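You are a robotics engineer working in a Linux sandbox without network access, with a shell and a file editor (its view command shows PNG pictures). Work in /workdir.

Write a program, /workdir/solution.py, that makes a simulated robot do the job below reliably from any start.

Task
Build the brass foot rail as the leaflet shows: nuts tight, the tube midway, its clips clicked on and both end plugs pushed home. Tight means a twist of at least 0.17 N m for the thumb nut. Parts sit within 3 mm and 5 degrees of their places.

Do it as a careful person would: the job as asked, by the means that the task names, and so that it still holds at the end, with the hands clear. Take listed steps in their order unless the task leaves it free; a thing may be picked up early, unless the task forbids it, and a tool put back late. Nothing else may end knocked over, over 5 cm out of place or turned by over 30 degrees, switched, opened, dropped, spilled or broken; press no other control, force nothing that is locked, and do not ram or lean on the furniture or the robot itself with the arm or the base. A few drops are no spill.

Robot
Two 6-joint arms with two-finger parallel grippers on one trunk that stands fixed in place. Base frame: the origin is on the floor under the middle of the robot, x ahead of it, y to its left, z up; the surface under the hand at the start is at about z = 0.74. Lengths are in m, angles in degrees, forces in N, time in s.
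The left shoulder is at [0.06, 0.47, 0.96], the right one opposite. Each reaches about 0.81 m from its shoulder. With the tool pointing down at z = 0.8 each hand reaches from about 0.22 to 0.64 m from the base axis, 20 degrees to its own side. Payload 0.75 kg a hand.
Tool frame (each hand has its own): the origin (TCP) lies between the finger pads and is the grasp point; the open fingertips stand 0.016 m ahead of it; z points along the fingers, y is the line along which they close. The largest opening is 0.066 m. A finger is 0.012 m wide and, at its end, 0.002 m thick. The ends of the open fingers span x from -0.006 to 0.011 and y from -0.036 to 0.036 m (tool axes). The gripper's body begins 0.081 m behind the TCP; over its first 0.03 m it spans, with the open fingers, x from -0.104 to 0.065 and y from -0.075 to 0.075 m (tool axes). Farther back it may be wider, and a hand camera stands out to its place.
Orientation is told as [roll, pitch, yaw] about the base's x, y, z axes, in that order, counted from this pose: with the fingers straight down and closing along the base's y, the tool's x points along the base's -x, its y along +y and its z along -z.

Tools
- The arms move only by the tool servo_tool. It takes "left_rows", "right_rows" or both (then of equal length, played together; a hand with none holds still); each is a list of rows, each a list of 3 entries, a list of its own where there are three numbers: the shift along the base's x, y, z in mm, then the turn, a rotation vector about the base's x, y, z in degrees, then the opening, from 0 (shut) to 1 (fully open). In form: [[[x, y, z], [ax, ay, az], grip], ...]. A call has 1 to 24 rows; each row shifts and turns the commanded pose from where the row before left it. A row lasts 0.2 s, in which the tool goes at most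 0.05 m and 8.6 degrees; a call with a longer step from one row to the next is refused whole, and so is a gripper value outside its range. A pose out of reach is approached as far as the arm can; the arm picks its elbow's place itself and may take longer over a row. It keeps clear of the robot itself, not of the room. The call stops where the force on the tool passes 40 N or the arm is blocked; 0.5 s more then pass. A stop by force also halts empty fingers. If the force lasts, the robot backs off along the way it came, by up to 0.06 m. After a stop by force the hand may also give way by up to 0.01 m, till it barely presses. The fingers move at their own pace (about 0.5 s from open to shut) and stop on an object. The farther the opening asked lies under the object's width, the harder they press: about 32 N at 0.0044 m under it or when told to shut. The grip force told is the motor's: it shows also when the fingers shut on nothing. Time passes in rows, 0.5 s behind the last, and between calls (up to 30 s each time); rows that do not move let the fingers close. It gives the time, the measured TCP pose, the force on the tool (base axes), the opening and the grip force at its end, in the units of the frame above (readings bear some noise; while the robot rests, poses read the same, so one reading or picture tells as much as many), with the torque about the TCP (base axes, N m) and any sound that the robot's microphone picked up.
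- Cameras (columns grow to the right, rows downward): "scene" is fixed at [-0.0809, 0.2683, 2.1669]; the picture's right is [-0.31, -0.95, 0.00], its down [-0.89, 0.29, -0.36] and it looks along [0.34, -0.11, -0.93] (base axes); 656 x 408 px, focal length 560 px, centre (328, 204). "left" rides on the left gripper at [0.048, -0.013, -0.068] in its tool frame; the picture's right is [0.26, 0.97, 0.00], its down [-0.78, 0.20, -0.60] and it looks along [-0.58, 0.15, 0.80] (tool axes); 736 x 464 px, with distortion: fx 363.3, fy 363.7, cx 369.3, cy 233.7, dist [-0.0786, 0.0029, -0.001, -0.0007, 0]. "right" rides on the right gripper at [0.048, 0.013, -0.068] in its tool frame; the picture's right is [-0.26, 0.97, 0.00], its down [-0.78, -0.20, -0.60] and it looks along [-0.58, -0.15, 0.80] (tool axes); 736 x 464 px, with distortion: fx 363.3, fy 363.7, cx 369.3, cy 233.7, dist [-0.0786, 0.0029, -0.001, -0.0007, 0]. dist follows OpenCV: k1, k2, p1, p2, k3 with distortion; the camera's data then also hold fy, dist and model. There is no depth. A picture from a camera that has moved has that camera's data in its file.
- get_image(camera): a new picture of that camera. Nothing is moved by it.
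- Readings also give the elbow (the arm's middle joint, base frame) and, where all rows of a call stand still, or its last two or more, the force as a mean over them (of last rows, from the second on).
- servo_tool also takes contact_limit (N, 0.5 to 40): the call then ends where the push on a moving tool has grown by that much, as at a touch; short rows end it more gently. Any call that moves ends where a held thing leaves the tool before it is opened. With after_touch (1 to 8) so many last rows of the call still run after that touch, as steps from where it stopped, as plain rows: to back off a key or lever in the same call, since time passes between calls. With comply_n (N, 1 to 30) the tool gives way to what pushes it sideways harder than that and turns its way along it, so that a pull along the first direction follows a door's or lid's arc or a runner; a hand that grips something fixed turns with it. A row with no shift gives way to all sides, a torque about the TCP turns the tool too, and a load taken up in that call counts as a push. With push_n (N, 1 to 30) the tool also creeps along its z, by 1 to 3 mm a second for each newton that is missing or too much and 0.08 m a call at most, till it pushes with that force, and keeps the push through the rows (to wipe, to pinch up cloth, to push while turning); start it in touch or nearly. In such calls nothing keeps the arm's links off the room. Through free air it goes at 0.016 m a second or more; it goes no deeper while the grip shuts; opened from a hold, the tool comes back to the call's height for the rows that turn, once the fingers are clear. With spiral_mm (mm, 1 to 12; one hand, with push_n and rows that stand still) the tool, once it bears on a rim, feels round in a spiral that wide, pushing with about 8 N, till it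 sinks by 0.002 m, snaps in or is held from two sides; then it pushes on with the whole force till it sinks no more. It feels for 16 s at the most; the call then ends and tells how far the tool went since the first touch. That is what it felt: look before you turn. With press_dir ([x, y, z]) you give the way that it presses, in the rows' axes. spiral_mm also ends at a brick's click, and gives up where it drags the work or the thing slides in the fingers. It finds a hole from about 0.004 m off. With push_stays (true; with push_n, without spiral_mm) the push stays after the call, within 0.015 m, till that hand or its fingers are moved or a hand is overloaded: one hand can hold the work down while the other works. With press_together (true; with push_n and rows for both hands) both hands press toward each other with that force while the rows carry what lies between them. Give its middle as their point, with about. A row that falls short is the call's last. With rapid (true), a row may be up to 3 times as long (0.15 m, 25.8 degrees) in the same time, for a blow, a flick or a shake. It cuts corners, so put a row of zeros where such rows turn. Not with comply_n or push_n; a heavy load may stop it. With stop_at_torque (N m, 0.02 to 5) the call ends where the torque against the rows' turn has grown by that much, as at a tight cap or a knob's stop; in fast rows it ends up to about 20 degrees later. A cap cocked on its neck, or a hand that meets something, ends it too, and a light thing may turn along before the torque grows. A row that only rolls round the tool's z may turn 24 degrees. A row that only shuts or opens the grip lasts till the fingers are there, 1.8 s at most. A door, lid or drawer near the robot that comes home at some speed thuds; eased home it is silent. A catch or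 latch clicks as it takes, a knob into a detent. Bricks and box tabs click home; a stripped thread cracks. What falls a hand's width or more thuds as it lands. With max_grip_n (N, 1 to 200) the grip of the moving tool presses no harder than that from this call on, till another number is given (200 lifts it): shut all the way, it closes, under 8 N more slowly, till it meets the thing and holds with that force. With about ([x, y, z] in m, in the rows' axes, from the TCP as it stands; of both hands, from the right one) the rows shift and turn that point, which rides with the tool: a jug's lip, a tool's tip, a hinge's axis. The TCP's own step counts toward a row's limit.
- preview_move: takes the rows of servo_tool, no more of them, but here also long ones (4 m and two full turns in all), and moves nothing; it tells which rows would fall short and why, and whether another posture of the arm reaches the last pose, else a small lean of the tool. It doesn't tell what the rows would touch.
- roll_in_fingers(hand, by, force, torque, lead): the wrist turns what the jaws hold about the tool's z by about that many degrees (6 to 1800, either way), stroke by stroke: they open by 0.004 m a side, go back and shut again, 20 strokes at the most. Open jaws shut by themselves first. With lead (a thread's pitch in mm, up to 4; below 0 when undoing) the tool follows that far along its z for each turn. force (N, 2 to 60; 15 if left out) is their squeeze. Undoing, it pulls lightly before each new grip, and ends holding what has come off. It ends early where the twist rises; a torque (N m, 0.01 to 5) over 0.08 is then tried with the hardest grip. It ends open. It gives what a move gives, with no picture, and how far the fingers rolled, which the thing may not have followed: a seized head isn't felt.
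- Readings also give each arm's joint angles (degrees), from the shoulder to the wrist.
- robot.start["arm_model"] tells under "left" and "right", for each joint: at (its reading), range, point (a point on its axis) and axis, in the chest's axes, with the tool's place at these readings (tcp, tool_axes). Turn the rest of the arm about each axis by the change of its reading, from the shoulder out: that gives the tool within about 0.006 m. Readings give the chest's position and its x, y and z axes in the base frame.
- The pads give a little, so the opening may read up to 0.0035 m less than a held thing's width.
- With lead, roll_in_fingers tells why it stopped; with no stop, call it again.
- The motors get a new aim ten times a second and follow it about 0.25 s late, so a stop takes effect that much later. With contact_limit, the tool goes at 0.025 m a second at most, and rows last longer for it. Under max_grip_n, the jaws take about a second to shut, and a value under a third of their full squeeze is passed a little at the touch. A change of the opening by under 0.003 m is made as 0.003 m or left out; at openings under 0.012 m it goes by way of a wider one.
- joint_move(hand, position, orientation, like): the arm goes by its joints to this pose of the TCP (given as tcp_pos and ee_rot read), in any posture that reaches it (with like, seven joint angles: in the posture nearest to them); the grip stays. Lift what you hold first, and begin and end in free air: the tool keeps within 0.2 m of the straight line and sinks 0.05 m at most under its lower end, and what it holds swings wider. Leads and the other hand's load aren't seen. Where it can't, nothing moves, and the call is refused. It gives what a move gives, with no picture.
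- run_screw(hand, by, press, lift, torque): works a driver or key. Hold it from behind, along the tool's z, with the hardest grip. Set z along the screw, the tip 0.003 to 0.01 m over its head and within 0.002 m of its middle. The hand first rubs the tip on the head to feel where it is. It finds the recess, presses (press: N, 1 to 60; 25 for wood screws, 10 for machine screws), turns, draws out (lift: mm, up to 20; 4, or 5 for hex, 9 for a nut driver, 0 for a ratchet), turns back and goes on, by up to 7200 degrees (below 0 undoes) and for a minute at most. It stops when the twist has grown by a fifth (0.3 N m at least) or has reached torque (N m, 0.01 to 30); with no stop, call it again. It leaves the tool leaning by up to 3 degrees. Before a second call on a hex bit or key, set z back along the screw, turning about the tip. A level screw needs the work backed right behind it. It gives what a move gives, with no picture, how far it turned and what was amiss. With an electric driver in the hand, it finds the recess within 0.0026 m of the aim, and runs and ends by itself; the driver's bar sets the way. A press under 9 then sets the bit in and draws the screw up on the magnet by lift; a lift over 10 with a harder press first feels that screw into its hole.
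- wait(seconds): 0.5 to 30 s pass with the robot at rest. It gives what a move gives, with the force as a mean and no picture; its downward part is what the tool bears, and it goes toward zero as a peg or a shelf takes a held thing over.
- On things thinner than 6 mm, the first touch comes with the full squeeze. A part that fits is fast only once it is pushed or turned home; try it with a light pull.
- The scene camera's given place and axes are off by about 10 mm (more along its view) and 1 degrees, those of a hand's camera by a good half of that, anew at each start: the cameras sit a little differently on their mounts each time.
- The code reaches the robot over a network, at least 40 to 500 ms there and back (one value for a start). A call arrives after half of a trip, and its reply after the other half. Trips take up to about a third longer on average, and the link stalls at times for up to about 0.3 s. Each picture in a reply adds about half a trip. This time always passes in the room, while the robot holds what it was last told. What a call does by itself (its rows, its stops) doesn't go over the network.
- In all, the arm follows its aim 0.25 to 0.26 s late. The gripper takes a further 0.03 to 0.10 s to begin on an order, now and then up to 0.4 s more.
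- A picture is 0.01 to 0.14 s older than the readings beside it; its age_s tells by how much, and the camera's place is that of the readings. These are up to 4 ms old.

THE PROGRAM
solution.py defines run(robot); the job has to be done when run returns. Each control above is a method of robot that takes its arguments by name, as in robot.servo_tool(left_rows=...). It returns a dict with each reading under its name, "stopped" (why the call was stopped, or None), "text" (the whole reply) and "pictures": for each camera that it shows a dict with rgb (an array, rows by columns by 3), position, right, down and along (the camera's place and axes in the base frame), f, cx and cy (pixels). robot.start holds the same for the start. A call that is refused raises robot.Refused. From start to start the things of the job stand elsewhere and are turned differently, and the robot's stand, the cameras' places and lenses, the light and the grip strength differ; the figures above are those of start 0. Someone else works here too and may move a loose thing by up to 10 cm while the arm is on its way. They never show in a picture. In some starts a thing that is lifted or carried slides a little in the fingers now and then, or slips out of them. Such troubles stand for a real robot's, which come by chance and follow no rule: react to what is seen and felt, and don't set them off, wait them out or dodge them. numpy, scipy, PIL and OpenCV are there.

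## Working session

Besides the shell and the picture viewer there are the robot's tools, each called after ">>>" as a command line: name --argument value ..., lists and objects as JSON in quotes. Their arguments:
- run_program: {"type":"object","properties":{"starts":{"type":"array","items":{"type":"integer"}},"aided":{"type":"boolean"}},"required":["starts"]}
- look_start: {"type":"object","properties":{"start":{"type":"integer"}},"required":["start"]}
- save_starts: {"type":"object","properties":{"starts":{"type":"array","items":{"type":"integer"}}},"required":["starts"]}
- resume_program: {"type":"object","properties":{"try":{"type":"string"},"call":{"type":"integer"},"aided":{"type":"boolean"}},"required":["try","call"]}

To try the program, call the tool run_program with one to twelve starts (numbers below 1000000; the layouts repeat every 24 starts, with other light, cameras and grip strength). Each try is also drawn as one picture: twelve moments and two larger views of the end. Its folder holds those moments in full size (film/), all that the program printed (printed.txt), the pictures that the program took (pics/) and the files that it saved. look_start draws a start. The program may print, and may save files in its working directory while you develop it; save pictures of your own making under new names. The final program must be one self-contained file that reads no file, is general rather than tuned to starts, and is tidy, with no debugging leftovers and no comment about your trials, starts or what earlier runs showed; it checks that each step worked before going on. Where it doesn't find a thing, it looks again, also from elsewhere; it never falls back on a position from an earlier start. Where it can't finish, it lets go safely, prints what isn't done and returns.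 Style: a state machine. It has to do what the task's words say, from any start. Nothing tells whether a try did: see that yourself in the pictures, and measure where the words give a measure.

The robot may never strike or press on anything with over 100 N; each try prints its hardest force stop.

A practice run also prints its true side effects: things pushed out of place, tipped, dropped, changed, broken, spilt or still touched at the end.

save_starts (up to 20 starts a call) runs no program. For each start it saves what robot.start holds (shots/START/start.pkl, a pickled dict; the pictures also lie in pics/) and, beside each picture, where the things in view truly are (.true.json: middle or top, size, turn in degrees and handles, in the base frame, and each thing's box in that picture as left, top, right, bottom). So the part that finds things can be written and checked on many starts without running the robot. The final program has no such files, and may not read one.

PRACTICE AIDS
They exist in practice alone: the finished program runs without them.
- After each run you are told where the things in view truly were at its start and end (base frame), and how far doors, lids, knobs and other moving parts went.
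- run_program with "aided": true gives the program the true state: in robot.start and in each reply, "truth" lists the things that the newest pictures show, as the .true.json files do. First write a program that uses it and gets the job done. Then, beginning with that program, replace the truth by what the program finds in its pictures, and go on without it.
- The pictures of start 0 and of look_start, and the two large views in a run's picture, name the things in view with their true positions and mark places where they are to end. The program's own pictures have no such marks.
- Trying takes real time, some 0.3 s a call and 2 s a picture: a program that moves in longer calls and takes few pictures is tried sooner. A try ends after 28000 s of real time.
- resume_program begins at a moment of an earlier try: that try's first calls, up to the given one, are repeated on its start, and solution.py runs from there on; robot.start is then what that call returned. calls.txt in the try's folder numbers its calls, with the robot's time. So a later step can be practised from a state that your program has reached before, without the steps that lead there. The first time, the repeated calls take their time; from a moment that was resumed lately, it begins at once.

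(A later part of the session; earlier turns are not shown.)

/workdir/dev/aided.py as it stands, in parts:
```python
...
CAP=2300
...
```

```bash
cd /workdir; cat src/60_carry.py src/70_nuts.py
```

```text
# ---------------------------------------------------------------- picking up, putting down and fitting

def approach(rig, arm, part, T, opening):
    """Brings the hand before a loose part and looks again; gives the motion by which the part lies otherwise than thought."""
    before = part.T
    park(rig, rig.other(arm))
    rig.travel({arm: backed(T, 0.055)}, opening)
    rig.last_seen = part.p
    part.loosen([4, 4, 0, 0, 0, 0 if part.kind in ROUND else 5])
    share = observe(rig, rig.picture(arm)).get(part, 0)
    log('  approach', part.kind, arm.name, round(share, 2), gap(before, part.T) / U)
    if share < 0.3:
        if part in rig.parts:
            rig.forget(part)
        raise Trouble(f"the {part.kind} is not where it was")
    motion = part.T @ inv(before)
    if strain(arm, motion @ T) + crowding(rig.room(part), [motion @ T], opening, -0.5 * MM, -4 * MM) == np.inf:
        raise Trouble(f"the hand has no room at the {part.kind}")
    return motion


def grasp(rig, leg):
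    arm, hold, part = leg.arm, leg.hold, leg.part
    T = approach(rig, arm, part, leg.grasp, hold.opening) @ leg.grasp
    rig.glide(arm, backed(T, 0.022))
    rig.settle({arm: backed(T, 0.022)}, (1.5, 1.5, 2.5), tries=3)
    rig.glide(arm, shifted(T, EZ * 0.5 * MM))
    rig.settle({arm: shifted(T, EZ * 0.5 * MM)}, (1, 1, 1), tries=4)
    log('  at', gap(T, arm.T) / U)
    rig.set_grip(0, arm)
    log('  width', arm.width, gap(T, arm.T) / U)
    if abs(arm.width + 0.0015 - hold.width) > 0.005:
        rig.set_grip(hold.opening, arm)
        part.loosen([5, 5, 0, 0, 0, 0 if part.kind in ROUND else 8])
        raise Trouble(f"the fingers missed the {part.kind}")
    local = inv(T) @ part.T
    local[[0, 2], 3] = (inv(arm.T) @ part.T)[[0, 2], 3]
    part.put(local, [1.2, 0.5, 1.2, 1.5, 2.5, 1.0], arm)
    arm.held, arm.hold, arm.weight = part, hold, WEIGHT[part.kind]
    rig.glide(arm, arm.true_at(rig.raised(arm, arm.q, 0.045, max(0.585, arm.linkage.stretch(arm.T)))), rest=2)
    check_hold(rig, arm)


def see_hold(rig, picture, references=()):
    """Measures how the part sits in the fingers, and how the hand stands to some fitted things; tells whether it could."""
    arm = picture.camera.parent
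    part = arm.held
    for spread in ([1.5, 0.2, 1.5, 0.7, 3, 0.7], [7, 0.5, 7, 2, 15, 2]):
        part.loosen(spread)
        before = part.local
        shares = rig.measure(picture, [part, *references], 0.25)
        log('  hold', [(p.kind, round(s, 2)) for p, s in shares.items()], gap(before, part.local) / U, 'width', arm.width)
        if shares[part] > 0.3:
            arm.hold.tool = inv(part.local)
            return True
    return False


def check_hold(rig, arm, references=()):
    if not see_hold(rig, rig.picture(arm), references):
        raise Trouble(f"the {arm.held.kind} can't be made out in the fingers")


def tool_for(arm, T_part):
    """The tool's pose that gives the held part this pose."""
    return T_part @ inv(arm.held.local)


def turn_frame(arm, T_part, T_tool):
    """Takes that likeness of the held part for its frame which has pose T_part when the tool is at T_tool."""
    part = arm.held
    if T_tool is None:
        raise Trouble(f"the {part.kind} is not held so that it can be set in place")
    part.base = part.base @ min(likenesses(part.kind), key=lambda like: norm(gap(T_tool @ part.local @ like, T_part)[3:]))
    arm.hold.tool = inv(part.local)


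def release(rig, arm, opening, T_part, spread, parent=None):
    """Opens the fingers and draws the hand back from the part, which is taken to lie at T_part."""
    part, arm.held, arm.weight = arm.held, None, 0.0
    part.put(T_part if parent is None else inv(parent.T) @ T_part, spread, parent)
    rig.last_seen = part.p
    rig.set_grip(opening, arm)
    rig.glide(arm, backed(arm.T, 0.055), rest=2)


def put_down(rig, arm, rest):
    part = arm.held
    turn_frame(arm, rest, best_reach(arm, rig.room(), part.kind, rest, arm.hold)[1])
    rig.travel({arm: shifted(tool_for(arm, rest), EZ * 0.03)})
    picture = rig.picture(arm)
    if see_hold(rig, picture):
        observe(rig, picture)
    else:
        rig.dropped.add(part.kind)
    if rig.room().gap_to(carry(rest, footprint(part)), table=False) < 2 * MM:
        raise Trouble(f"the spot for the {part.kind} is not free")
    rig.glide(arm, shifted(tool_for(arm, rest), EZ * 0.008))
    arm.weight = 0.0
    rig.glide(arm, tool_for(arm, rest), push=-1.5 * EZ, speed=0.15)
    log('  put down', gap(rest, part.T) / U)
    part.merit = 0.3
    release(rig, arm, arm.hold.opening, flat_pose(*part.p[:2], rest[2, 3], yaw_of(part.T)),
            [3, 3, 0.1, 0.05, 0.05, 0 if part.kind in ROUND else 3])


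def put_aside(rig, arm):
    """Sets a held part down on a free spot."""
    part, room = arm.held, rig.room()
    rests = [(best_reach(arm, room, part.kind, rest, arm.hold)[0], rest)
             for rest in itertools.islice(resting_places(rig, part, [room], 0.02, arm, arm), 60)]
    cost, rest = min(rests, key=lambda option: option[0], default=(np.inf, None))
    if cost == np.inf:
        raise Trouble(f"there is no spot for the {part.kind}")
    put_down(rig, arm, rest)


def let_go(rig):
    """Lowers what the hands hold onto whatever is below, opens them and draws them back."""
    arms = [arm for arm in rig.arms if arm.held is not None]
    part, room = arms[0].held, rig.room()
    points = carry(part.T, part.shape.hull)
    fall = next(d for d in np.arange(0, 1, 2 * MM) if room.gap_to(points - EZ * d) < MM
                or min(room.arm_gap(arm, arm.joints_for(shifted(arm.T, -EZ * d)), arm.width, None) for arm in arms) < MM)
    rig.glide_all({arm: shifted(arm.T, -EZ * fall) for arm in arms}, speed=0.2, may_stop=True)
    rig.lose(part)
    rig.set_grip(arms[0].hold.opening, *arms)
    rig.glide_all({arm: backed(arm.T, 0.055) for arm in arms})


def draw_nearer(rig, drag):
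    arm, part = drag.arm, drag.part
    hole = carry(part.T, drag.hole)
    shift = carry(approach(rig, arm, part, drag.poses[0], 0), hole) - hole
    poses = [shifted(T, shift) for T in drag.poses]
    rig.glide(arm, shifted(poses[0], EZ * 0.006))
    rig.settle({arm: shifted(poses[0], EZ * 0.006)}, (0.8, 0.8, 1.5), FINGERTIP.mean(0))
    rig.glide(arm, poses[0], push=-2 * EZ, speed=0.15)
    log('  hooked', gap(poses[0], arm.T) / U)
    rig.play(rig.lines({arm: poses[1:]}, pushes={arm: -2.5 * EZ}, rest=1), 0.12)
    log('  drawn', gap(poses[-1], arm.T) / U)
    part.put(shifted(drag.end, shift), [8, 8, 0.1, 0.05, 0.05, 0 if part.kind in ROUND else 10])
    rig.last_seen = part.p
    rig.dropped.add(part.kind)
    rig.glide(arm, shifted(arm.T, EZ * 0.012), rest=0)
    rig.glide(arm, backed(arm.T, 0.06), rest=2)
    observe(rig, rig.picture(arm))


def line_up(rig, arm, place, out):
    """Holds the part that far before its place, and looks at both."""
    T = tool_for(arm, place.at(out))
    if strain(arm, T) == np.inf:
        raise Trouble(f"the {place.kind} has turned too far in the fingers")
    (rig.glide(arm, T, rest=2) if norm(arm.p - T[:3, 3]) < 0.025 else rig.travel({arm: T}))
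    if place.kind == "plug":
        place.host.part.loosen([1.5, 0, 0, 0, 0, 0])
    check_hold(rig, arm, rig.fitted_near(place.at()[:3, 3]))


def fit(rig, arm, place):
    """Threads the held part onto its studs or into its seat and lets it go there."""
    part = arm.held
    turn_frame(arm, place.at(), place.reach(arm, rig.room(), arm.hold)[1])
    line_up(rig, arm, place, place.clear + 0.024)
    entered = max(place.clear - 0.008, place.short)
    slack = 0.6 + 0.9 * np.abs(place.axis)
    for x, y in ((0, 0), (0, 0), (0, 1), (0, -1), (1, 0), (-1, 0), (1, 1), (-1, -1), (1, -1), (-1, 1)):
        line_up(rig, arm, place, place.clear + 0.007)

        def tool_at(out):
            return tool_for(arm, place.at(out) @ pose((x * 1.1 * MM, y * 1.1 * MM, 0)))

        ok = rig.settle({arm: tool_at(place.clear + 0.003)}, slack, part.local[:3, 3])
        log('  settled', ok, gap(place.at(), part.T) / U)
        rig.glide(arm, tool_at(entered), push=0 * EZ, speed=0.15, rest=2)
        log('  entered', gap(place.at(), part.T) / U)
        check_hold(rig, arm, rig.fitted_near(place.at()[:3, 3]))
        miss, angle = place.miss(part)
        log('  miss', miss / MM, angle / DEG, 'want', entered / MM)
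        if miss[2] < (entered + place.clear) / 2 and norm(miss[:2]) < 3 * MM and angle < 5 * DEG:
            break
    else:
        rig.glide(arm, shifted(arm.T, place.axis * 0.03))
        raise Trouble(f"the {place.kind} does not go into its place")
    if place.kind != "plug":
        arm.weight = 0.0
    if entered > place.short:
        rig.glide(arm, tool_at(place.short), push=-place.axis * (place.kind != "plug"), speed=0.2, rest=2)
        log('  home', gap(place.at(), part.T) / U)
    place.part, place.turns = part, 0.0
    release(rig, arm, place.opening(arm.hold), place.at(place.short), [0.6, 0.6, 0.6, 0.3, 0.3, 0.3], place.base)
    check_place(rig, rig.picture(arm), place, place.short + 2.5 * MM)


def check_place(rig, picture, place, most):
    """Measures a fitted part; one that is not within `most` of home counts as loose again. Gives how far out it is."""
    part = place.part
    part.loosen(np.r_[0.3 + 2.5 * np.abs(place.home[:3, 2]), [0.3] * 3])
    shares = rig.measure(picture, rig.fitted_near(part.p), 0.25)
    miss, angle = place.miss(part)
    log('  check', place.kind, [(p.kind, round(s, 2)) for p, s in shares.items()], miss / MM, angle / DEG)
    if shares[part] > 0.25 and miss[2] < most and norm(miss[:2]) < 3 * MM and angle < 5 * DEG:
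        return miss[2]
    place.part, place.finished, rig.last_seen = None, False, part.p
    rig.dropped.add(place.kind)
    part.put(part.T, [3, 3, 4, 4, 4, 4])
    if rig.measure(picture, [part], 0.3)[part] < 0.3:
        rig.forget(part)
    raise Trouble(f"the {place.kind} is not in its place")



# ---------------------------------------------------------------- turning the nuts

STROKE_OPENING, PITCH = 27.5 * MM, 1 * MM


class Stroke:
    """A clockwise turn of the hand about a stud, from one bearing to another."""

    def __init__(self, cost, arm, hold, first, last):
        self.cost, self.arm, self.hold, self.first, self.last = cost, arm, hold, first, last

    def poses(self, seat):
        count = 2 + int((self.last - self.first) / (16 * DEG))
        return [seat @ pose(R=turn(-EZ * a)) @ self.hold.tool for a in np.linspace(self.first, self.last, count)]


def plan_stroke(rig, nut, seat):
    """The longest stroke, with room to spare, that an arm can make round a nut on its seat."""
    room, step = rig.room(nut), 3 * DEG
    best = Stroke(np.inf, None, None, 0, 0)
    for lean in sorted(range(-60, 61, 6), key=abs):
        if best.cost < 1 + (lean / 40) ** 2:
            break
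        hold = Hold((0, 0, 9.2 + min(abs(lean), 30) / 15), EY, 21.6, lean)
        poses = [seat @ pose(R=turn(-EZ * i * step)) @ hold.tool for i in range(120)]
        for arm in rig.arms:
            costs, rolls = np.array([strain(arm, T) for T in poses]) / 2, np.zeros(120)
            for i in np.flatnonzero(costs < np.inf):
                upper = carry(poses[i], (FINGER_SKIN + FINGER_SIDE * STROKE_OPENING / 2)[FINGER_SKIN[:, 2] < 0])
                spare = min(room.gap_to(upper), room.body_gap(poses[i]) + 0.004)
                costs[i] += max(1 - spare / 0.004, 0) ** 2 * 4 if spare > -0.003 else np.inf
                rolls[i] = arm.joints_for(poses[i])[5]
            costs[np.abs(rolls - np.roll(rolls, 1)) > 4] = np.inf
            for count in range(4, 56):
                spans = costs[(np.arange(120)[:, None] + np.arange(count + 1)) % 120]
                total = 50 / count + 0.5 * (spans.mean(1) + spans.max(1)) + (lean / 40) ** 2
                if total.min() < best.cost:
                    best = Stroke(total.min(), arm, hold, total.argmin() * step, (total.argmin() + count) * step)
    if best.arm is None:
        raise Trouble("no hand has room to turn the nut")
    return best


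def straddle(rig, arm, T):
    """Sets the slightly open fingers down on both sides of a nut."""
    for _ in range(3):
        rig.glide(arm, backed(T, 0.014))
        rig.settle({arm: backed(T, 0.014)}, (1, 1, 2), tries=4)
        rig.glide(arm, T, push=0 * EZ, speed=0.2, rest=2)
        log('  straddle', gap(T, arm.T) / U)
        if norm(arm.p - T[:3, 3]) < 5 * MM:
            return
    raise Trouble("the fingers don't go down round the nut")


def turn_nut(rig, arm, poses, limit, fast):
    """Grips the nut and turns it through the poses; gives the angle, and whether the twist reached its limit."""
    rig.settle({arm: poses[0]}, (1.2, 1.2, 1.2), tries=3)
    start = arm.T
    course = [(arm.command, 0)] + rig.lines({arm: poses[1:]}, 0, {arm: -EZ}, rest=1, pace=17 * DEG)[arm][1:]
    stopped = rig.play({arm: course}, 1.0 if fast else 0.25, True, rapid=fast, stop_at_torque=limit)
    angle, width = norm(gap(start, arm.T)[3:]), arm.width
    log('    stroke', round(angle / DEG), 'of', round(norm(gap(poses[0], poses[-1])[3:]) / DEG), limit, 'from', gap(poses[0], start)[:3] / MM, 'w', width,
        'M', arm.torque, 'end', (carry(arm.T, PAD) - carry(poses[0], PAD)) / MM)
    if not 0.016 < width < 0.026 or stopped and "torque" not in stopped:
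        rig.set_grip(STROKE_OPENING, arm)
        raise Trouble("the fingers lost the nut")
    return angle, bool(stopped)


def turn_back(rig, arm, poses):
    """Opens the fingers a little and goes back to the first of the poses."""
    opening = [(arm.command_for(arm.joints_for(poses[-1])), STROKE_OPENING)] * 2
    back = rig.lines({arm: poses[-2::-1]}, STROKE_OPENING, rest=1, pace=17 * DEG)[arm]
    rig.play({arm: opening + back}, rapid=True)


def work_nut(rig, stroke, place, limits, fast):
    """Looks at a nut, then makes a stroke for each limit of the twist; gives its height and whether a limit was reached."""
    arm = stroke.arm

    def left():
        return max(THREAD_Z - PLATE_Z - place.turns * PITCH, 0)

    rig.travel({arm: backed(stroke.poses(place.at())[0], 0.045)}, STROKE_OPENING)
    place.part.put(shifted(place.home, EZ * left()), [0.5, 0.5, 0, 0.2, 0.2, 0], rig.board)
    height = check_place(rig, rig.picture(arm), place, place.short + 4 * MM)
    log('  height', round(height / MM, 1), 'turns', round(place.turns, 2), truth_near(rig, 'nut', place.part.p))
    straddle(rig, arm, stroke.poses(place.at(left() / 3))[0])
    for limit in limits:
        poses = stroke.poses(place.at(left() / 3))[:None if fast else 5]
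        angle, firm = turn_nut(rig, arm, poses, limit, fast)
        place.turns += angle / (2 * np.pi)
        if firm:
            rig.set_grip(STROKE_OPENING, arm)
            break
        turn_back(rig, arm, poses)
    rig.glide(arm, backed(arm.T, 0.03), push=0 * EZ, rest=0)
    return height, firm


def tighten(rig, place):
    """Runs a nut down its stud, then pulls it on till it stands well over the twist that is asked for."""
    stroke = plan_stroke(rig, place.part, place.at())
    log('stroke', stroke.arm.name, stroke.hold.lean, round(stroke.first / DEG), round(stroke.last / DEG), round(stroke.cost, 1))
    park(rig, rig.other(stroke.arm))
    strokes = 1 + int(3.6 * 2 * np.pi / (stroke.last - stroke.first))
    for _ in range(5):
        if work_nut(rig, stroke, place, [0.2] * strokes, True)[1] or place.turns > 7:
            height, firm = work_nut(rig, stroke, place, (0.3, 0.28, 0.24, 0.2), False)
            down, slipping = height < 3.5 * MM, place.turns > 10
            if firm and (down or place.turns > 5) or down and slipping:
                return
    raise Trouble("the nut does not come tight")
```

```bash
cd /workdir; cat src/80_tube.py src/90_job.py; cat dev/aided.py dev/build.py dev/e16.py dev/e17.py dev/ev.sh
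```

```text
# ---------------------------------------------------------------- the tube, its clips and its plugs

def tube_holds(rig, tube, seat):
    """For each arm, the best hold near its end of the tube, both where it lies and on its seat."""
    room, holds = rig.room(tube), {}
    for arm in rig.arms:
        best = np.inf, None
        for x, roll, lean in itertools.product((188, 200, 172), range(0, 51, 10), (0, 10, 20, 30, 40)):
            hold = Hold((arm.side * x, 0, 0), -arm.side * EY, 38, -lean, (roll / 45) ** 2 + abs(x - 188) / 15, -4)
            hold.tool = pose(EZ * TUBE_RADIUS, turn(-EX * roll * DEG)) @ hold.tool
            poses = [T @ hold.tool for T in (tube.T, seat)]
            cost = hold.cost + sum(strain(arm, T) + strain(arm, shifted(T, EZ * 0.035)) + 0.3 * strain(arm, backed(T, 0.055)) for T in poses)
            if cost < best[0]:
                cost += crowding(room, poses + [backed(T, 0.025) for T in poses], hold.opening)
                best = min(best, (cost, hold), key=lambda option: option[0])
        if best[1] is None:
            raise Trouble("a hand can't get at the tube")
        holds[arm] = best[1]
        log('  tube hold', arm.name, round(best[0], 1), best[1].lean, best[1].tool[:3, 3] / MM, best[1].tool[:3, 2])
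    return holds


def grasp_tube(rig, tube, seat):
    if tube.T[:3, 0] @ seat[:3, 0] < 0:
        tube.base = tube.base @ pose(R=turn(EZ * np.pi))
    holds = tube_holds(rig, tube, seat)

    def poses(back):
        return {arm: backed(tube.T @ hold.tool, back) for arm, hold in holds.items()}

    rig.travel(poses(0.055), Arm.OPENING - 0.008)
    tube.loosen([3, 3, 0.5, 0, 0, 0.5])
    before = tube.T
    shares = [observe(rig, rig.picture(arm)).get(tube, 0) for arm in rig.arms]
    log('  tube seen', shares, gap(before, tube.T) / U)
    if min(shares) < 0.25:
        if tube in rig.parts:
            rig.forget(tube)
        raise Trouble("the tube is not where it was")
    if norm(gap(before, tube.T)[:3]) > 0.01:
        raise Trouble("the tube lies otherwise than thought")
    rig.glide_all(poses(0.03))
    rig.settle(poses(0.03), (1.5, 1.5, 2.5), tries=3)
    rig.glide_all(poses(0))
    rig.settle(poses(0), (1, 1, 1.2), tries=3)
    rig.set_grip(0, *rig.arms)
    log('  width', [arm.width for arm in rig.arms], [gap(T, arm.T) / U for arm, T in poses(0).items()])
    if any(abs(arm.width + 0.0015 - 2 * TUBE_RADIUS) > 0.005 for arm in rig.arms):
        rig.set_grip(holds[rig.left].opening, *rig.arms)
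        raise Trouble("the fingers missed the tube")
    for arm, hold in holds.items():
        hold.tool = inv(tube.T) @ arm.T
        arm.held, arm.hold, arm.weight = tube, hold, WEIGHT["tube"] / 2


def move_tube(rig, way, push=None, speed=0.4):
    """Carries the tube in both hands through some poses."""
    tube, pushes = rig.left.held, None if push is None else dict.fromkeys(rig.arms, push)
    way = [between(A, B, share) for A, B in zip([tube.T] + way, way)
           for share in np.linspace(0, 1, 2 + int(norm(gap(A, B)[3:]) / 0.1))[1:]]
    try:
        rig.play(rig.lines({arm: [T @ arm.hold.tool for T in way] for arm in rig.arms}, pushes=pushes, rest=2), speed)
    finally:
        if tube in rig.parts:
            misses = [arm.p - (way[-1] @ arm.hold.tool)[:3, 3] for arm in rig.arms]
            tube.put(shifted(way[-1], np.mean(misses, 0)), [2, 2, 2, 0.3, 0.3, 0.3])


def lay_tube(rig, place):
    tube = rig.loose("tube")[0]
    grasp_tube(rig, tube, place.at())
    over = place.at(0.036)
    move_tube(rig, [shifted(tube.T, EZ * (over[2, 3] - tube.p[2])), over])
    for out in (0.024, 0.01):
        tube.loosen([2, 3, 2, 0.3, 0, 0.3])
        shares = [rig.measure(rig.picture(arm), [tube] + rig.fitted_near(arm.p)) for arm in rig.arms]
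        log('  tube over', [[(p.kind, round(s, 2)) for p, s in share.items()] for share in shares], gap(place.at(), tube.T) / U)
        for arm in rig.arms:
            arm.hold.tool = inv(tube.T) @ arm.T
        move_tube(rig, [place.at(out)])
        if norm(place.miss(tube)[0][:2]) < 2.5 * MM:
            break
    for arm in rig.arms:
        arm.weight = 0.0
    move_tube(rig, [place.at()], -EZ, 0.2)
    log('  tube down', gap(place.at(), tube.T) / U)
    place.part, rig.left.held, rig.right.held = tube, None, None
    tube.put(place.home, [2, 0.5, 0.5, 0, 0.1, 0.1], rig.board)
    rig.set_grip(rig.left.hold.opening, *rig.arms)
    rig.glide_all({arm: backed(arm.T, 0.055) for arm in rig.arms}, rest=2)
    check_tube(rig, place)


def check_tube(rig, place):
    """Measures the tube in its saddles by both cameras; gives how far it lies off midway."""
    tube = place.part
    tube.loosen([4, 0.3, 0.5, 0, 0.1, 0.1])
    shares = [rig.measure(rig.picture(arm), rig.fitted_near(arm.p, 0.15))[tube] for arm in rig.arms]
    miss, angle = place.miss(tube)
    log('  check tube', shares, miss / MM, angle / DEG, truth_near(rig, 'tube', tube.p))
    if max(shares) < 0.25 or norm(miss[1:]) > 3 * MM or abs(miss[0]) > 0.03:
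        place.part, place.finished = None, False
        rig.forget(tube)
        raise Trouble("the tube is not in its saddles")
    return miss[0]


def snap_clip(rig, place):
    """Presses a clip down by the shut fingertips till it clicks."""
    clip, room = place.part, rig.room(place.part)
    stances = list(itertools.product(range(-30, 31, 10), range(9, 50, 3), (0, 180)))
    hooks = {arm: best_hook(arm, room, carry(place.at(MM), EZ * CLIP_TOP), stances, 0) for arm in rig.arms}
    arm = min(hooks, key=lambda arm: hooks[arm][0])
    if hooks[arm][1] is None:
        raise Trouble("no hand can press the clip")
    relation = inv(place.at()) @ hooks[arm][1]
    park(rig, rig.other(arm))
    rig.travel({arm: backed(hooks[arm][1], 0.05)}, 0)
    out = check_place(rig, rig.picture(arm), place, place.short + 2.5 * MM)
    T, rig.heard = place.at() @ relation, []
    rig.glide(arm, shifted(T, EZ * (out + 0.005)))
    rig.settle({arm: shifted(T, EZ * (out + 0.005))}, (1, 1, 2), FINGERTIP.mean(0), tries=4)
    for force in (2, 8, 12, 16, 20, 24, 28):
        stopped = rig.glide(arm, T, push=-EZ * force, speed=0.25, rest=2, may_stop=True)
        log('  press', hooks[arm][2], force, gap(T, arm.T) / U, arm.force, 'offset', norm(gap(arm.linkage.forward(arm.command), arm.linkage.forward(arm.q))[:3]))
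        if stopped or rig.heard or norm(gap(T, arm.T)[:3]) > 0.012:
            break
    rig.glide(arm, shifted(T, EZ * 0.01), push=0 * EZ)
    rig.glide(arm, backed(arm.T, 0.045), push=0 * EZ)
    rig.anchor(arm)
    check_place(rig, rig.picture(arm), place, place.short + 2.5 * MM)
    if not any("snap" in sound or "click" in sound for sound in rig.heard):
        raise Trouble("the clip did not click")


def plug_pushers(rig, plugs):
    """For each arm, its plug's place and the pose, in that place's frame, of the shut fingertips on the plug's cap."""
    room, pushers = rig.room(plugs[0].base, *[place.part for place in plugs]), {}
    for arm, place in zip((rig.right, rig.left), plugs):
        holds = [Hold((0, 0, PLUG_HEIGHT / MM), EY, 0, lean, abs(lean) / 20, 8.3) for lean in (0, 8, -8, 16, -16, 24, -24)]
        options = [(best_reach(arm, room, "plug", place.at(), hold, place.axis * 0.02, MM), hold.cost) for hold in holds]
        (_, T), _ = min(options, key=lambda option: option[0][0] + option[1])
        if T is None:
            raise Trouble("a hand can't get at its end plug")
        pushers[arm] = place, inv(place.at()) @ T
    return pushers


def press_plugs(rig, tube_place, plugs):
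    """Presses both plugs home against each other, then slides the tube midway between the fingertips."""
    pushers = plug_pushers(rig, plugs)

    def poses(out=0.0):
        return {arm: place.at(out) @ relation for arm, (place, relation) in pushers.items()}

    def pushes(force):
        return {arm: -place.axis * force for arm, (place, _) in pushers.items()}

    def off_midway():
        return np.mean([arm.p - T[:3, 3] for arm, T in poses().items()], 0) @ along + tube_place.miss(tube_place.part)[0][0]

    along = rig.board.T[:3, 0]
    rig.travel(poses(0.045), 0)
    tube_place.part.loosen([2, 0, 0, 0, 0, 0])
    out = max([check_place(rig, rig.picture(arm), place, SPIGOT) for arm, (place, _) in pushers.items()])
    rig.glide_all(poses(max(out, 0) + 0.005))
    rig.settle(poses(max(out, 0) + 0.005), (1, 2, 1), FINGERTIP.mean(0), tries=4)
    goals = {arm: shifted(T, -along * tube_place.miss(tube_place.part)[0][0]) for arm, T in poses().items()}
    for force in (3, 8, 13, 18, 24):
        commands = {arm: arm.command_for(arm.q, 0, push) for arm, push in pushes(force).items()}
        if max(norm(gap(arm.linkage.forward(q), arm.linkage.forward(arm.q))[:3]) for arm, q in commands.items()) > 0.05:
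            break
        stopped = rig.glide_all(goals, pushes=pushes(force), speed=0.25, rest=2, may_stop=True)
        log('  press', force, [gap(T, arm.T)[:3] / MM for arm, T in goals.items()], [arm.force for arm in goals])
        if stopped or max(norm(np.cross(arm.p - T[:3, 3], along)) for arm, T in goals.items()) > 0.01:
            break
    extra = 0.0
    for _ in range(7):
        rig.glide_all({arm: shifted(T, along * extra) for arm, T in goals.items()}, pushes=pushes(4), speed=0.2, rest=2)
        log('  shift', extra / MM, off_midway() / MM)
        if abs(off_midway()) < 0.6 * MM:
            break
        extra = np.clip(extra - off_midway(), -0.02, 0.02)
    tube_place.part.base = shifted(tube_place.part.base, EX * (off_midway() - tube_place.miss(tube_place.part)[0][0]))
    rig.glide_all(poses(0.03), pushes=pushes(0), speed=0.3)
    for arm, (place, _) in pushers.items():
        place.part.put(inv(place.base.T) @ place.at(), [1, 0.3, 0.3, 0.3, 0.3, 0.3], place.base)
        arm.adrift = True


def view_ends(rig, place):
    """Points both cameras down at the tube's ends."""
    ends = {arm: carry(place.at(), (arm.side * (TUBE_HALF - 0.03), 0, TUBE_RADIUS)) for arm in rig.arms}
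    views = {arm: view_of(rig, arm, x, y, 0.19, 0, z) for arm, (x, y, z) in ends.items()}
    rig.travel({arm: view_of(rig, arm, *ends[arm][:2], 0.3) if T is None else T for arm, T in views.items()}, Arm.OPENING)


# ---------------------------------------------------------------- the job

class Job:
    """The state machine: each state is a method that gives the name of the next one."""

    def __init__(self, robot):
        self.rig, self.places, self.place = Rig(robot), [], None
        self.clearings, self.setbacks, self.most_done = 0, 0, 0

    def places_of(self, kind):
        return [place for place in self.places if place.kind == kind]

    def find_board(self):
        rig = self.rig
        calibrate_cameras(rig)
        for _ in range(3):
            found = find_from_above(rig, [kind for kind in ("board", "tube", "leaflet")
                                          if not any(body.kind == kind for body in rig.parts + rig.obstacles)])
            if {"board", "tube", "leaflet"} <= {body.kind for body in rig.parts + rig.obstacles}:
                break
            park(rig, *rig.arms)
        if rig.board is None:
            raise Trouble("the board can't be seen")
        survey(rig)
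        for tube in rig.loose("tube"):
            rig.obstacles.append(Part(rig.model, "tube rests"))
            rig.obstacles[-1].put(flat_pose(*tube.p[:2], TABLE_Z, yaw_of(tube.T)), [0] * 6)
        self.places = lay_out(rig)
        return "find_parts"

    def find_parts(self):
        rig = self.rig
        if "tube" in missing(rig):
            park(rig, *rig.arms)
            find_from_above(rig, ["tube"])
        search(rig, 20 * np.sin(self.setbacks))
        return "clear"

    def clear(self):
        move = plan_clearing(self.rig, self.places) if self.clearings < 16 else None
        if move is None:
            return "choose"
        self.clearings += 1
        log('clearing', type(move).__name__, move.part.kind, move.part.p, move.arm.name, round(move.cost, 1))
        if isinstance(move, Drag):
            draw_nearer(self.rig, move)
            return "find_parts"
        grasp(self.rig, move)
        put_down(self.rig, move.arm, move.rest)
        return "clear"

    def choose(self):
        for place in self.places:
            self.place = place
            if place.part is None:
                return "lay" if place.kind == "tube" else "fetch"
            if not place.finished and place.kind in ("nut", "clip"):
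                return "fasten"
        return "leave" if all(place.finished for place in self.places_of("plug")) else "press"

    def fetch(self):
        rig, place = self.rig, self.place
        leg = plan_leg(rig, place)
        if leg is None:
            raise Trouble(f"no {place.kind} can be picked up")
        log('leg', place.kind, leg.part.p, leg.arm.name, leg.hold.lean, round(leg.hold.width * 1e3), round(leg.cost, 1), None if leg.rest is None else leg.rest[:3, 3])
        grasp(rig, leg)
        if leg.rest is None:
            return "insert"
        put_down(rig, leg.arm, leg.rest)
        return "fetch"

    def insert(self):
        fit(self.rig, next(arm for arm in self.rig.arms if arm.held), self.place)
        self.place.finished = self.place.kind in ("block", "bracket")
        return "choose"

    def fasten(self):
        (tighten if self.place.kind == "nut" else snap_clip)(self.rig, self.place)
        self.place.finished = True
        return "choose"

    def lay(self):
        if not self.rig.loose("tube"):
            raise Trouble("the tube can't be seen")
        lay_tube(self.rig, self.place)
        return "choose"

    def press(self):
        press_plugs(self.rig, self.places_of("tube")[0], self.places_of("plug"))
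        return "inspect"

    def inspect(self):
        rig, tube, plugs = self.rig, self.places_of("tube")[0], self.places_of("plug")
        view_ends(rig, tube)
        off = check_tube(rig, tube)
        seams = [check_place(rig, rig.picture(arm), place, SPIGOT) for arm, place in zip((rig.right, rig.left), plugs)]
        tube.finished = abs(off) < 1.5 * MM
        for place in plugs:
            place.finished = tube.finished and max(seams) < 1.5 * MM
        if not plugs[0].finished:
            raise Trouble("the tube is not midway, or a plug is not home")
        return "choose"

    def recover(self):
        free_hands(self.rig, self.setbacks % 3 > 0)
        return "find_parts" if self.places else "find_board"

    def leave(self):
        free_hands(self.rig, False)
        park(self.rig, *self.rig.arms)
        return None

    def step(self, state):
        """Runs one state; after too many setbacks with no gain the job is given up."""
        done = sum((place.part is not None) + place.finished for place in self.places)
        if done > self.most_done:
            self.most_done, self.setbacks = done, 0
        try:
            return getattr(self, state)()
        except (Trouble, self.rig.robot.Refused) as trouble:
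            print(f"{state}: {trouble}")
            self.setbacks += 1
            return "recover" if self.setbacks < 9 else "leave" if self.setbacks < 12 else None

    def report(self):
        left = [place.kind for place in self.places if not place.finished] if self.places else list(KIT)
        print("not done: " + ", ".join(left) if left else "the foot rail is built")


def free_hands(rig, with_choice):
    """Draws the hands back from whatever they are at, and sets down what they hold: on a chosen spot, or just below."""
    for arm in rig.arms:
        if arm.held is None:
            if rig.room().finger_gap(arm.T, arm.width) < 0.015:
                rig.glide(arm, backed(arm.T, 0.05), push=0 * EZ)
        elif with_choice and arm.held.kind != "tube":
            rig.glide(arm, shifted(arm.T, EZ * 0.02), push=0 * EZ)
            put_aside(rig, arm)
        else:
            let_go(rig)


def run(robot):
    job, state = Job(robot), "find_board"
    while state:
        state = job.step(state)
    job.report()


import time, pickle, zlib, base64, io
U = np.repeat([MM, DEG], 3)
KIND={'oak block':'block','rail bracket':'bracket','brass tube':'tube','end plug':'plug','thumb nut':'nut','saddle clip':'clip'}
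def truth_near(rig,kind,p,r=.03):
    return [(t['centre'],t['yaw'],t.get('tilt'),t['foot_top_z']) for t in (rig.robot.truth or ()) if KIND.get(t['name'])==kind and np.hypot(t['centre'][0]-p[0],t['centre'][1]-p[1])<r]
class _P(pickle.Pickler):
    def persistent_id(s,o):
        if isinstance(o,type) and o.__name__ in ('Job','Rig','Arm','Frame','Part','Model','Place','Hold','Linkage','Lag'): return ('C',o.__name__)
        if isinstance(o,Shape): return ('S',[k for k,v in SHAPES.items() if v is o][0])
        if isinstance(o,Rec): return ('R',0)
def save_state(job,state):
    rig=job.rig; rig.reply={k:v for k,v in rig.reply.items() if k not in ('pictures','truth')}
    b=io.BytesIO(); _P(b).dump((job,state,rig.robot.n)); open(f'state_{rig.robot.n}.pkl','wb').write(zlib.compress(b.getvalue()))
def load_state(robot,blob):
    class L(pickle.Unpickler):
        def persistent_load(s,i): return {'C':globals(),'S':SHAPES,'R':[robot]}[i[0]][i[1]]
    job,state,robot.n=L(io.BytesIO(zlib.decompress(blob))).load(); return job,state
CAP=2300
def drive(job,state,until=lambda job,state:False):
    t0=job.rig.reply['clock']
    while state and not until(job,state) and job.rig.reply['clock']<t0+CAP:
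        if state!='choose':
            save_state(job,state); log(f'== {state} {job.place.kind+str(job.places.index(job.place)) if job.place else ""} call {job.rig.robot.n} clock {job.rig.reply["clock"]:.0f} cpu {time.process_time():.0f} n {len(job.rig.model.x)}')
        state=job.step(state)
    if state: save_state(job,state); log('== end at',state,'call',job.rig.robot.n)
    return state
def begin(robot):
    return load_state(robot,base64.b85decode(STATE)) if 'STATE' in globals() else (Job(robot),'find_board')
def run(robot):
    job,state=begin(robot); drive(job,state); job.report()
# build.py final | build.py [state=runs/.../state_x.pkl] [exp.py ...]
import sys,glob,base64
parts=[open(f).read() for f in sorted(glob.glob('/workdir/src/*.py'))]
if sys.argv[1:]!=['final']:
    parts.append(open('/workdir/dev/aided.py').read())
    for a in sys.argv[1:]:
        if a.startswith('state='): parts.append('STATE=%r\n'%base64.b85encode(open(a[6:],'rb').read()))
        else: parts.append(open(a).read())
    parts.append(open('/workdir/dev/rec.py').read())
open('/workdir/solution.py','w').write(''.join(parts))
CAP=720
def run(robot):
    job,state=begin(robot)
    state=drive(job,state,lambda j,s:s=='find_parts')
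    x,y=job.rig.board.p[:2]
    if not (abs(x-.51)<.025 and abs(y-.07)<.025):
        for p in job.places_of('nut'): job.places.remove(p)
    drive(job,state); job.report()
def ys(rig): return [(t['name'][-4:],t['centre'][1]) for t in rig.robot.truth if 'plug' in t['name'] or 'tube' in t['name']]
def say(rig): return rig.reply.get('heard'),rig.reply['stopped']
def pull(job,k):
    rig=job.rig; place=job.places_of('plug')[k]; arm=(rig.right,rig.left)[k]
    hold=Hold((0,0,37.5),EY,38,0); T=best_reach(arm,rig.room(place.part,place.base),'plug',place.at(),hold,place.axis*.02)[1]
    rig.travel({arm:backed(T,.04)},.056); rig.picture(arm); log('before',ys(rig))
    rig.glide(arm,T); rig.settle({arm:T},(1,1,1),tries=4); rig.set_grip(0,arm); log('grip',arm.width,gap(T,arm.T)/U)
    T=arm.T; rig.glide(arm,backed(T,.008),push=place.axis*3,speed=.1,rest=3); rig.picture(arm); log('PULLED',arm.name,gap(T,arm.T)/U,arm.force,say(rig),ys(rig))
    rig.glide(arm,T,push=-place.axis*1,speed=.1,rest=3); rig.picture(arm); log('back',gap(T,arm.T)/U,ys(rig))
    rig.set_grip(.056,arm); rig.glide(arm,backed(T,.04))
def hard(job,forces):
    rig=job.rig; plugs=job.places_of('plug'); pushers=plug_pushers(rig,plugs)
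    poses=lambda out:{arm:place.at(out)@rel for arm,(place,rel) in pushers.items()}
    pushes=lambda f:{arm:-place.axis*f for arm,(place,_) in pushers.items()}
    rig.travel(poses(.04),0); rig.glide_all(poses(.014)); rig.settle(poses(.014),(1,2,1),FINGERTIP.mean(0),tries=4); G=poses(0)
    rig.glide_all(G,pushes=pushes(3),speed=.25,rest=2)
    for f in forces:
        rig.play({a:[(a.command_for(a.joints_for(G[a]),0,pushes(f)[a]),0)]*8 for a in G},.25,True)
        log('press',f,[gap(T,a.T)[:3]/MM for a,T in G.items()],[a.force for a in G],say(rig),[round(norm(gap(a.linkage.forward(a.command),a.linkage.forward(a.q))[:3])*1e3) for a in G])
        rig.take(rig.robot.wait(seconds=1.5)); log('   later',[gap(T,a.T)[:3]/MM for a,T in G.items()],[a.force for a in G],say(rig))
    log(rig.reply['text'][-600:])
    rig.glide_all(poses(.03),pushes=pushes(0),speed=.4,may_stop=True); log('off',[gap(T,a.T)[:3]/MM for a,T in G.items()])
    for a in G: rig.anchor(a)
    view_ends(rig,job.places_of('tube')[0]); check_tube(rig,job.places_of('tube')[0])
def run(robot):
    job,state=begin(robot)
    pull(job,0); pull(job,1)
    hard(job,(15,22,27,32))
    pull(job,0); pull(job,1)
#!/bin/bash
# ev.sh RUN: troubles, stops, sounds per start
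for d in runs/$1_start*; do echo "--- $d $(grep '^==' $d/log.txt | tail -1 | cut -c1-60)"; awk '/^==/{st=$2" "$3" c"$5" t"$7} /^[a-z_]+: |Traceback|Error|^not done|^the foot|REFUSED/{print "  ["st"] "$0} /STOP/&&!/torque grew/{print "  ["st"] "substr($0,1,110)} /HEARD/&&!/snap/{print "  ["st"] "$0}' $d/log.txt | cut -c1-170 | head -${2:-12}; done
```

```bash
cd /workdir
cat dev/rec.py; awk '/^== fetch nut/{p=1} p' runs/030_start0/log.txt | cut -c1-200 | head -120
```

```text
# ---- dev recorder
import pickle as _pk, time as _time, traceback as _tb
_logf = open('log.txt', 'w')
def log(*a):
    with np.printoptions(suppress=True, linewidth=220, precision=2):
        _logf.write(' '.join(str(x) for x in a) + '\n'); _logf.flush()
print = log
class Rec:
    def __init__(s, robot):
        s._r = robot; s.start = robot.start; s.Refused = robot.Refused; s._f = open('rec.pkl', 'wb'); s.n = 0; s.truth = None
        s._put('start', {}, robot.start)
    def _put(s, n, a, r):
        r = dict(r); s.truth = r.get('truth', s.truth)
        if 'pictures' in r: r['pictures'] = {c: {k: v for k, v in p.items() if k != 'rgb'} for c, p in r['pictures'].items()}
        _pk.dump((n, a, r), s._f); s._f.flush()
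    def __getattr__(s, n):
        def f(**a):
            s.n += 1
            try: r = getattr(s._r, n)(**a)
            except s.Refused as e:
                log('REFUSED', n, e); s._put(n, a, {'refused': str(e)}); raise
            s._put(n, a, r)
            if r.get('clock', 0) > s.start['clock'] + CAP + 300: raise SystemError('cap')
            return r
        return f
    def note(s, **a): _pk.dump(('note', a, {}), s._f)
_run = run
def run(robot):
    try: _run(Rec(robot))
    except Exception:
        log(_tb.format_exc()); raise
== fetch nut4 call 230 clock 317 cpu 42 n 170
leg nut [ 0.42 -0.07  0.74] right -12 22 0.1 None
  approach nut right 0.53 [-0.56 -0.1   0.    0.    0.    0.  ]
  at [ 0.43  0.96  0.94  0.2  -0.03 -0.06]
  width 0.0205 [ 1.48  1.    1.89  0.2  -0.32 -0.12]
  hold [('nut', 0.48)] [-0.77 -0.25  0.17  0.17  1.33  0.04] width 0.0205
== insert nut4 call 240 clock 334 cpu 44 n 170
  hold [('nut', 0.51), ('board', 0.68), ('bracket', 0.61), ('block', 0.58)] [ 0.1  -0.08 -0.02  0.39  0.22  0.1 ] width 0.0205
  hold [('nut', 0.52), ('board', 0.72), ('bracket', 0.65), ('block', 0.59)] [-0.33 -0.08  0.34  0.92 -2.63 -0.01] width 0.0205
  settled True [ 0.52 -0.05 17.6  -0.    0.05  0.02]
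  entered [ 0.6   0.64  8.02 -0.09 -0.18 -0.07]
  hold [('nut', 0.54), ('board', 0.7), ('bracket', 0.64), ('block', 0.59)] [ 0.03 -0.05 -0.05  0.5   0.01  0.04] width 0.0205
  miss [ 0.67 -1.11  7.94] 0.6404175328935988 want 7.600000000000001
  check nut [('board', 0.67), ('nut', 0.47), ('bracket', 0.6), ('block', 0.57)] [-0.14  0.25  6.88] 0.09630865536038453
== fasten nut4 call 254 clock 351 cpu 46 n 170
stroke right -12 300 447 1.2
  check nut [('board', 0.52), ('nut', 0.47), ('bracket', 0.57), ('block', 0.57)] [-0.01  0.01  6.18] 0.09156884596035128
  height 6.2 turns 0.0 [([0.51, -0.115, 0.798], 21.0, 0, [0.792, 0.804])]
  straddle [-0.85 -1.18 -1.67 -0.34  0.13 -0.16]
    stroke 147 of 147 0.2 from [-0.03  0.43 -0.73] w 0.0209 M [ 0.19 -0.02  0.09] end [-1.35  0.08 -1.21]
    stroke 147 of 147 0.2 from [0.16 0.12 0.98] w 0.0205 M [ 0.17 -0.01  0.11] end [-1.78  0.15  0.25]
    stroke 147 of 147 0.2 from [-0.34 -0.09 -0.86] w 0.0205 M [ 0.15 -0.09  0.13] end [-1.38  0.01 -1.31]
    stroke 147 of 147 0.2 from [-1.24 -0.39  2.11] w 0.0201 M [ 0.08 -0.08  0.03] end [-0.37  0.03  1.45]
    stroke 147 of 147 0.2 from [-0.04  0.9   1.19] w 0.0201 M [ 0.25 -0.05  0.06] end [-1.22 -0.12  0.33]
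    stroke 147 of 147 0.2 from [-0.43  0.22  0.33] w 0.0201 M [ 0.01 -0.1   0.08] end [-0.79 -0.04 -0.1 ]
    stroke 147 of 147 0.2 from [-0.44 -0.39  1.14] w 0.0201 M [0.09 0.01 0.1 ] end [-1.05  0.13  0.31]
    stroke 147 of 147 0.2 from [-1.63 -1.38 -2.31] w 0.0201 M [ 0.29 -0.13  0.11] end [-0.18  0.05 -2.3 ]
    stroke 147 of 147 0.2 from [-0.83  0.01 -1.03] w 0.0201 M [ 0.22 -0.11  0.06] end [-0.64 -0.06 -1.72]
  check nut [('board', 0.51), ('nut', 0.51), ('bracket', 0.56), ('block', 0.54)] [-0.03 -0.02  2.75] 0.02336273624122265
  height 2.8 turns 3.68 [([0.51, -0.115, 0.794], 146.0, 0, [0.788, 0.8])]
  straddle [ 0.71  0.46  2.19 -0.1  -0.13  0.06]
    stroke 147 of 147 0.2 from [ 0.15  0.5  -0.35] w 0.0201 M [0.11 0.17 0.11] end [-1.95 -0.16 -1.04]
    stroke 147 of 147 0.2 from [ 0.92 -0.03  0.1 ] w 0.0201 M [ 0.15 -0.08  0.08] end [-2.71  0.09 -0.43]
    stroke 147 of 147 0.2 from [0.62 0.56 0.69] w 0.0201 M [0.09 0.03 0.09] end [-1.92 -0.09 -0.19]
    stroke 147 of 147 0.2 from [0.62 0.05 1.1 ] w 0.0201 M [0.05 0.08 0.09] end [-2.4  -0.13  0.38]
    stroke 147 of 147 0.2 from [-0.47  0.28 -0.23] w 0.0201 M [ 0.15 -0.05  0.06] end [-1.18 -0.27 -0.9 ]
    stroke 146 of 147 0.2 from [0.72 0.65 1.18] w 0.0201 M [-0.04  0.    0.36] end [-1.65  0.01  0.51]
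  STOP stopped in row 4 (right hand): the torque grew by the amount asked; the commanded pose is now the measured one
    stroke 5 of 147 0.2 from [-0.17 -0.32 -1.03] w 0.0201 M [ 0.12 -0.17 -0.14] end [ 0.95 -1.74 -0.81]
  check nut [('board', 0.54), ('nut', 0.61), ('bracket', 0.56), ('block', 0.55)] [ 0.04  0.41 -0.34] 0.08715436354540505
  height -0.3 turns 6.14 [([0.51, -0.115, 0.792], 4.0, 0, [0.786, 0.798])]
  straddle [ 0.79  0.09  0.75 -0.02 -0.17 -0.47]
  STOP stopped in row 4 (right hand): the torque grew by the amount asked; the commanded pose is now the measured one
    stroke 5 of 59 0.3 from [0.79 0.09 0.75] w 0.0201 M [ 0.15 -0.1  -0.19] end [ 0.06 -1.14 -1.13]
== fetch nut5 call 333 clock 520 cpu 49 n 170
leg nut [0.27 0.16 0.74] left 24 22 1.3 None
  approach nut left 0.75 [ 0.    0.03  0.    0.    0.   -0.  ]
  at [ 0.01  0.94 -0.01  0.16  0.27 -0.  ]
  width 0.0201 [-0.    0.53 -0.01  0.07  0.16  0.03]
  hold [('nut', 0.65)] [ 0.56  0.31  0.37 -1.11  0.17 -0.07] width 0.0201
== insert nut5 call 342 clock 536 cpu 51 n 170
  hold [('nut', 0.52), ('board', 0.59), ('nut', 0.0), ('bracket', 0.59), ('block', 0.53)] [ 0.7  -0.14 -1.79 -0.84 -0.47 -0.24] width 0.0201
  hold [('nut', 0.43), ('board', 0.61), ('nut', 0.0), ('bracket', 0.63), ('block', 0.51)] [-0.21 -0.04  0.31 -0.12 -0.14 -0.1 ] width 0.0201
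  settled False [-0.73 -0.07 15.71 -0.02  0.05  0.18]
  entered [-0.25 -0.57  8.27 -0.33  0.35  0.06]
  hold [('nut', 0.47), ('board', 0.59), ('nut', 0.0), ('bracket', 0.63), ('block', 0.55)] [ 0.21 -0.11 -0.22 -0.13 -0.51  0.18] width 0.0201
  miss [-0.28 -0.34  8.29] 0.5047401237148734 want 7.600000000000001
  check nut [('board', 0.7), ('nut', 0.0), ('nut', 0.66), ('bracket', 0.6), ('block', 0.6)] [ 0.27 -0.22  8.61] 0.0923898696257188
== fasten nut5 call 357 clock 555 cpu 52 n 170
stroke left -30 93 180 2.5
  check nut [('board', 0.53), ('nut', 0.41), ('nut', 0.5), ('bracket', 0.6), ('block', 0.48)] [ 0.03 -0.05  6.08] 0.23464281474398263
  height 6.1 turns 0.0 [([0.51, -0.015, 0.798], 140.0, 0, [0.792, 0.804])]
  straddle [ 1.4   0.27  0.19 -0.21  0.12 -0.27]
    stroke 87 of 87 0.2 from [-0.06  0.27 -1.24] w 0.0201 M [-0.02 -0.24  0.18] end [-0.41 -0.39 -0.91]
    stroke 88 of 87 0.2 from [ 0.54 -1.98  5.01] w 0.0209 M [0.2  0.2  0.05] end [ 0.03 -1.12  4.13]
    stroke 87 of 87 0.2 from [0.19 0.63 1.16] w 0.0201 M [-0.07 -0.18  0.11] end [-0.26 -0.74  1.16]
    stroke 87 of 87 0.2 from [ 0.75 -0.6  -0.01] w 0.0201 M [ 0.03 -0.22  0.09] end [-0.14  0.08 -0.89]
    stroke 87 of 87 0.2 from [-0.97  2.16 -2.58] w 0.0209 M [ 0.03 -0.14  0.15] end [-0.32  1.14 -2.48]
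    stroke 87 of 87 0.2 from [-0.54 -1.02  0.54] w 0.0201 M [-0.14 -0.2   0.17] end [-0.26 -0.69  0.55]
    stroke 87 of 87 0.2 from [-0.12 -1.06  0.56] w 0.0209 M [ 0.01 -0.2   0.16] end [-0.22 -0.27  0.54]
    stroke 87 of 87 0.2 from [-0.05 -0.36  0.85] w 0.0201 M [ 0.04 -0.24  0.14] end [-0.    0.5   0.22]
    stroke 87 of 87 0.2 from [-0.81  1.08 -3.17] w 0.0209 M [ 0.05 -0.14  0.15] end [-0.36  0.72 -2.66]
    stroke 87 of 87 0.2 from [-0.41  0.01 -0.67] w 0.0201 M [-0.08 -0.25  0.12] end [-0.19 -0.14 -0.84]
    stroke 87 of 87 0.2 from [-0.72  0.87 -3.13] w 0.0209 M [0.11 0.02 0.08] end [-0.11  0.68 -2.54]
    stroke 87 of 87 0.2 from [-0.54 -0.9  -0.47] w 0.0201 M [ 0.03 -0.23  0.17] end [-0.   -0.42 -0.57]
    stroke 87 of 87 0.2 from [-1.11 -0.92  0.1 ] w 0.0205 M [-0.01 -0.13  0.15] end [-0.27  0.32 -0.07]
    stroke 87 of 87 0.2 from [ 0.28 -0.44  3.9 ] w 0.0201 M [ 0.   -0.16  0.13] end [-0.19 -0.88  3.74]
    stroke 87 of 87 0.2 from [-0.3   0.33  2.44] w 0.0201 M [ 0.02 -0.08  0.09] end [-0.27 -0.24  2.69]
  check nut [('board', 0.59), ('nut', 0.43), ('nut', 0.47), ('bracket', 0.64), ('block', 0.55)] [-0.09  0.07  2.51] 0.09043571602656619
  height 2.5 turns 3.63 [([0.51, -0.015, 0.794], -101.0, 0, [0.788, 0.8])]
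  straddle [-0.26 -0.39  0.03  0.02 -0.01  0.19]
    stroke 87 of 87 0.2 from [-0.26 -0.39  0.03] w 0.0201 M [ 0.02 -0.18  0.14] end [-0.21 -1.44 -0.21]
    stroke 87 of 87 0.2 from [ 0.07  0.76 -0.12] w 0.0205 M [ 0.06 -0.12  0.1 ] end [-0.31 -0.08 -0.35]
    stroke 87 of 87 0.2 from [-1.14 -1.07 -0.16] w 0.0201 M [ 0.06 -0.16  0.14] end [-0.17 -0.78  0.04]
    stroke 87 of 87 0.2 from [-0.17 -1.09  0.89] w 0.0201 M [-0.04 -0.12  0.11] end [0.01 0.85 0.43]
    stroke 87 of 87 0.2 from [-1.19  2.01 -1.96] w 0.0205 M [ 0.1  -0.1   0.11] end [ 0.04  1.67 -1.85]
    stroke 87 of 87 0.2 from [ 0.26  0.71 -0.47] w 0.0201 M [-0.1  -0.15  0.19] end [-0.18 -0.89 -0.41]
    stroke 87 of 87 0.2 from [ 0.35 -1.03  4.98] w 0.0209 M [ 0.04 -0.14  0.15] end [-0.05 -1.39  4.45]
    stroke 87 of 87 0.2 from [-0.83  1.13 -2.04] w 0.0201 M [-0.02 -0.07  0.11] end [-0.15  0.65 -1.56]
    stroke 87 of 87 0.2 from [-0.46 -0.39  0.  ] w 0.0205 M [-0.01 -0.1   0.16] end [-0.41 -0.21 -0.35]
    stroke 86 of 87 0.2 from [-0.26  1.06  0.5 ] w 0.0201 M [-0.01  0.05  0.24] end [-0.4   1.09  0.41]
    stroke 87 of 87 0.2 from [-0.19 -0.81  0.51] w 0.0201 M [ 0.03 -0.08  0.1 ] end [-0.17  1.79 -0.92]
  STOP stopped in row 7 (left hand): the torque grew by the amount asked; the commanded pose is now the measured one
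    stroke 62 of 87 0.2 from [-1.13  1.03 -0.33] w 0.0201 M [ 0.08  0.13 -0.04] end [ 0.1  -0.36 -0.53]
  check nut [('board', 0.59), ('nut', 0.4), ('nut', 0.41), ('bracket', 0.59), ('block', 0.53)] [-0.04  0.08  0.19] 0.07803029417253754
  height 0.2 turns 6.45 [([0.51, -0.015, 0.792], 120.0, 0, [0.786, 0.798])]
  straddle [ 0.19  0.33 -0.37 -0.05 -0.1  -0.09]
    stroke 58 of 58 0.3 from [ 0.19  0.33 -0.37] w 0.0201 M [-0.06 -0.09  0.29] end [-0.69  1.13 -0.65]
  STOP stopped in row 9 (left hand): the torque grew by the amount asked; the commanded pose is now the measured one
    stroke 26 of 58 0.28 from [-0.41 -0.18 -0.73] w 0.0201 M [-0.1  -0.17 -0.02] end [-0.35 -0.23 -0.64]
== end at choose call 485
not done: nut, nut, tube, clip, clip, plug, plug
```

```bash
cd /workdir; ls start0/pics; ls runs/030_start9 | head -50; cat runs/030_start9/printed.txt | tail -5; grep -l -i plug runs/030_start9/*.txt
```

```text
000_left.json
000_left.png
000_right.json
000_right.png
000_scene.json
000_scene.png
calls.txt
film
film.png
log.txt
pics
printed.txt
rec.pkl
solution.py
state_0.pkl
state_107.pkl
state_122.pkl
state_133.pkl
state_146.pkl
state_163.pkl
state_179.pkl
state_192.pkl
state_204.pkl
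state_215.pkl
state_226.pkl
state_237.pkl
state_24.pkl
state_248.pkl
state_259.pkl
state_276.pkl
state_294.pkl
state_304.pkl
state_318.pkl
state_331.pkl
state_338.pkl
state_41.pkl
state_51.pkl
state_64.pkl
state_76.pkl
state_88.pkl
state_96.pkl
runs/030_start9/log.txt
```

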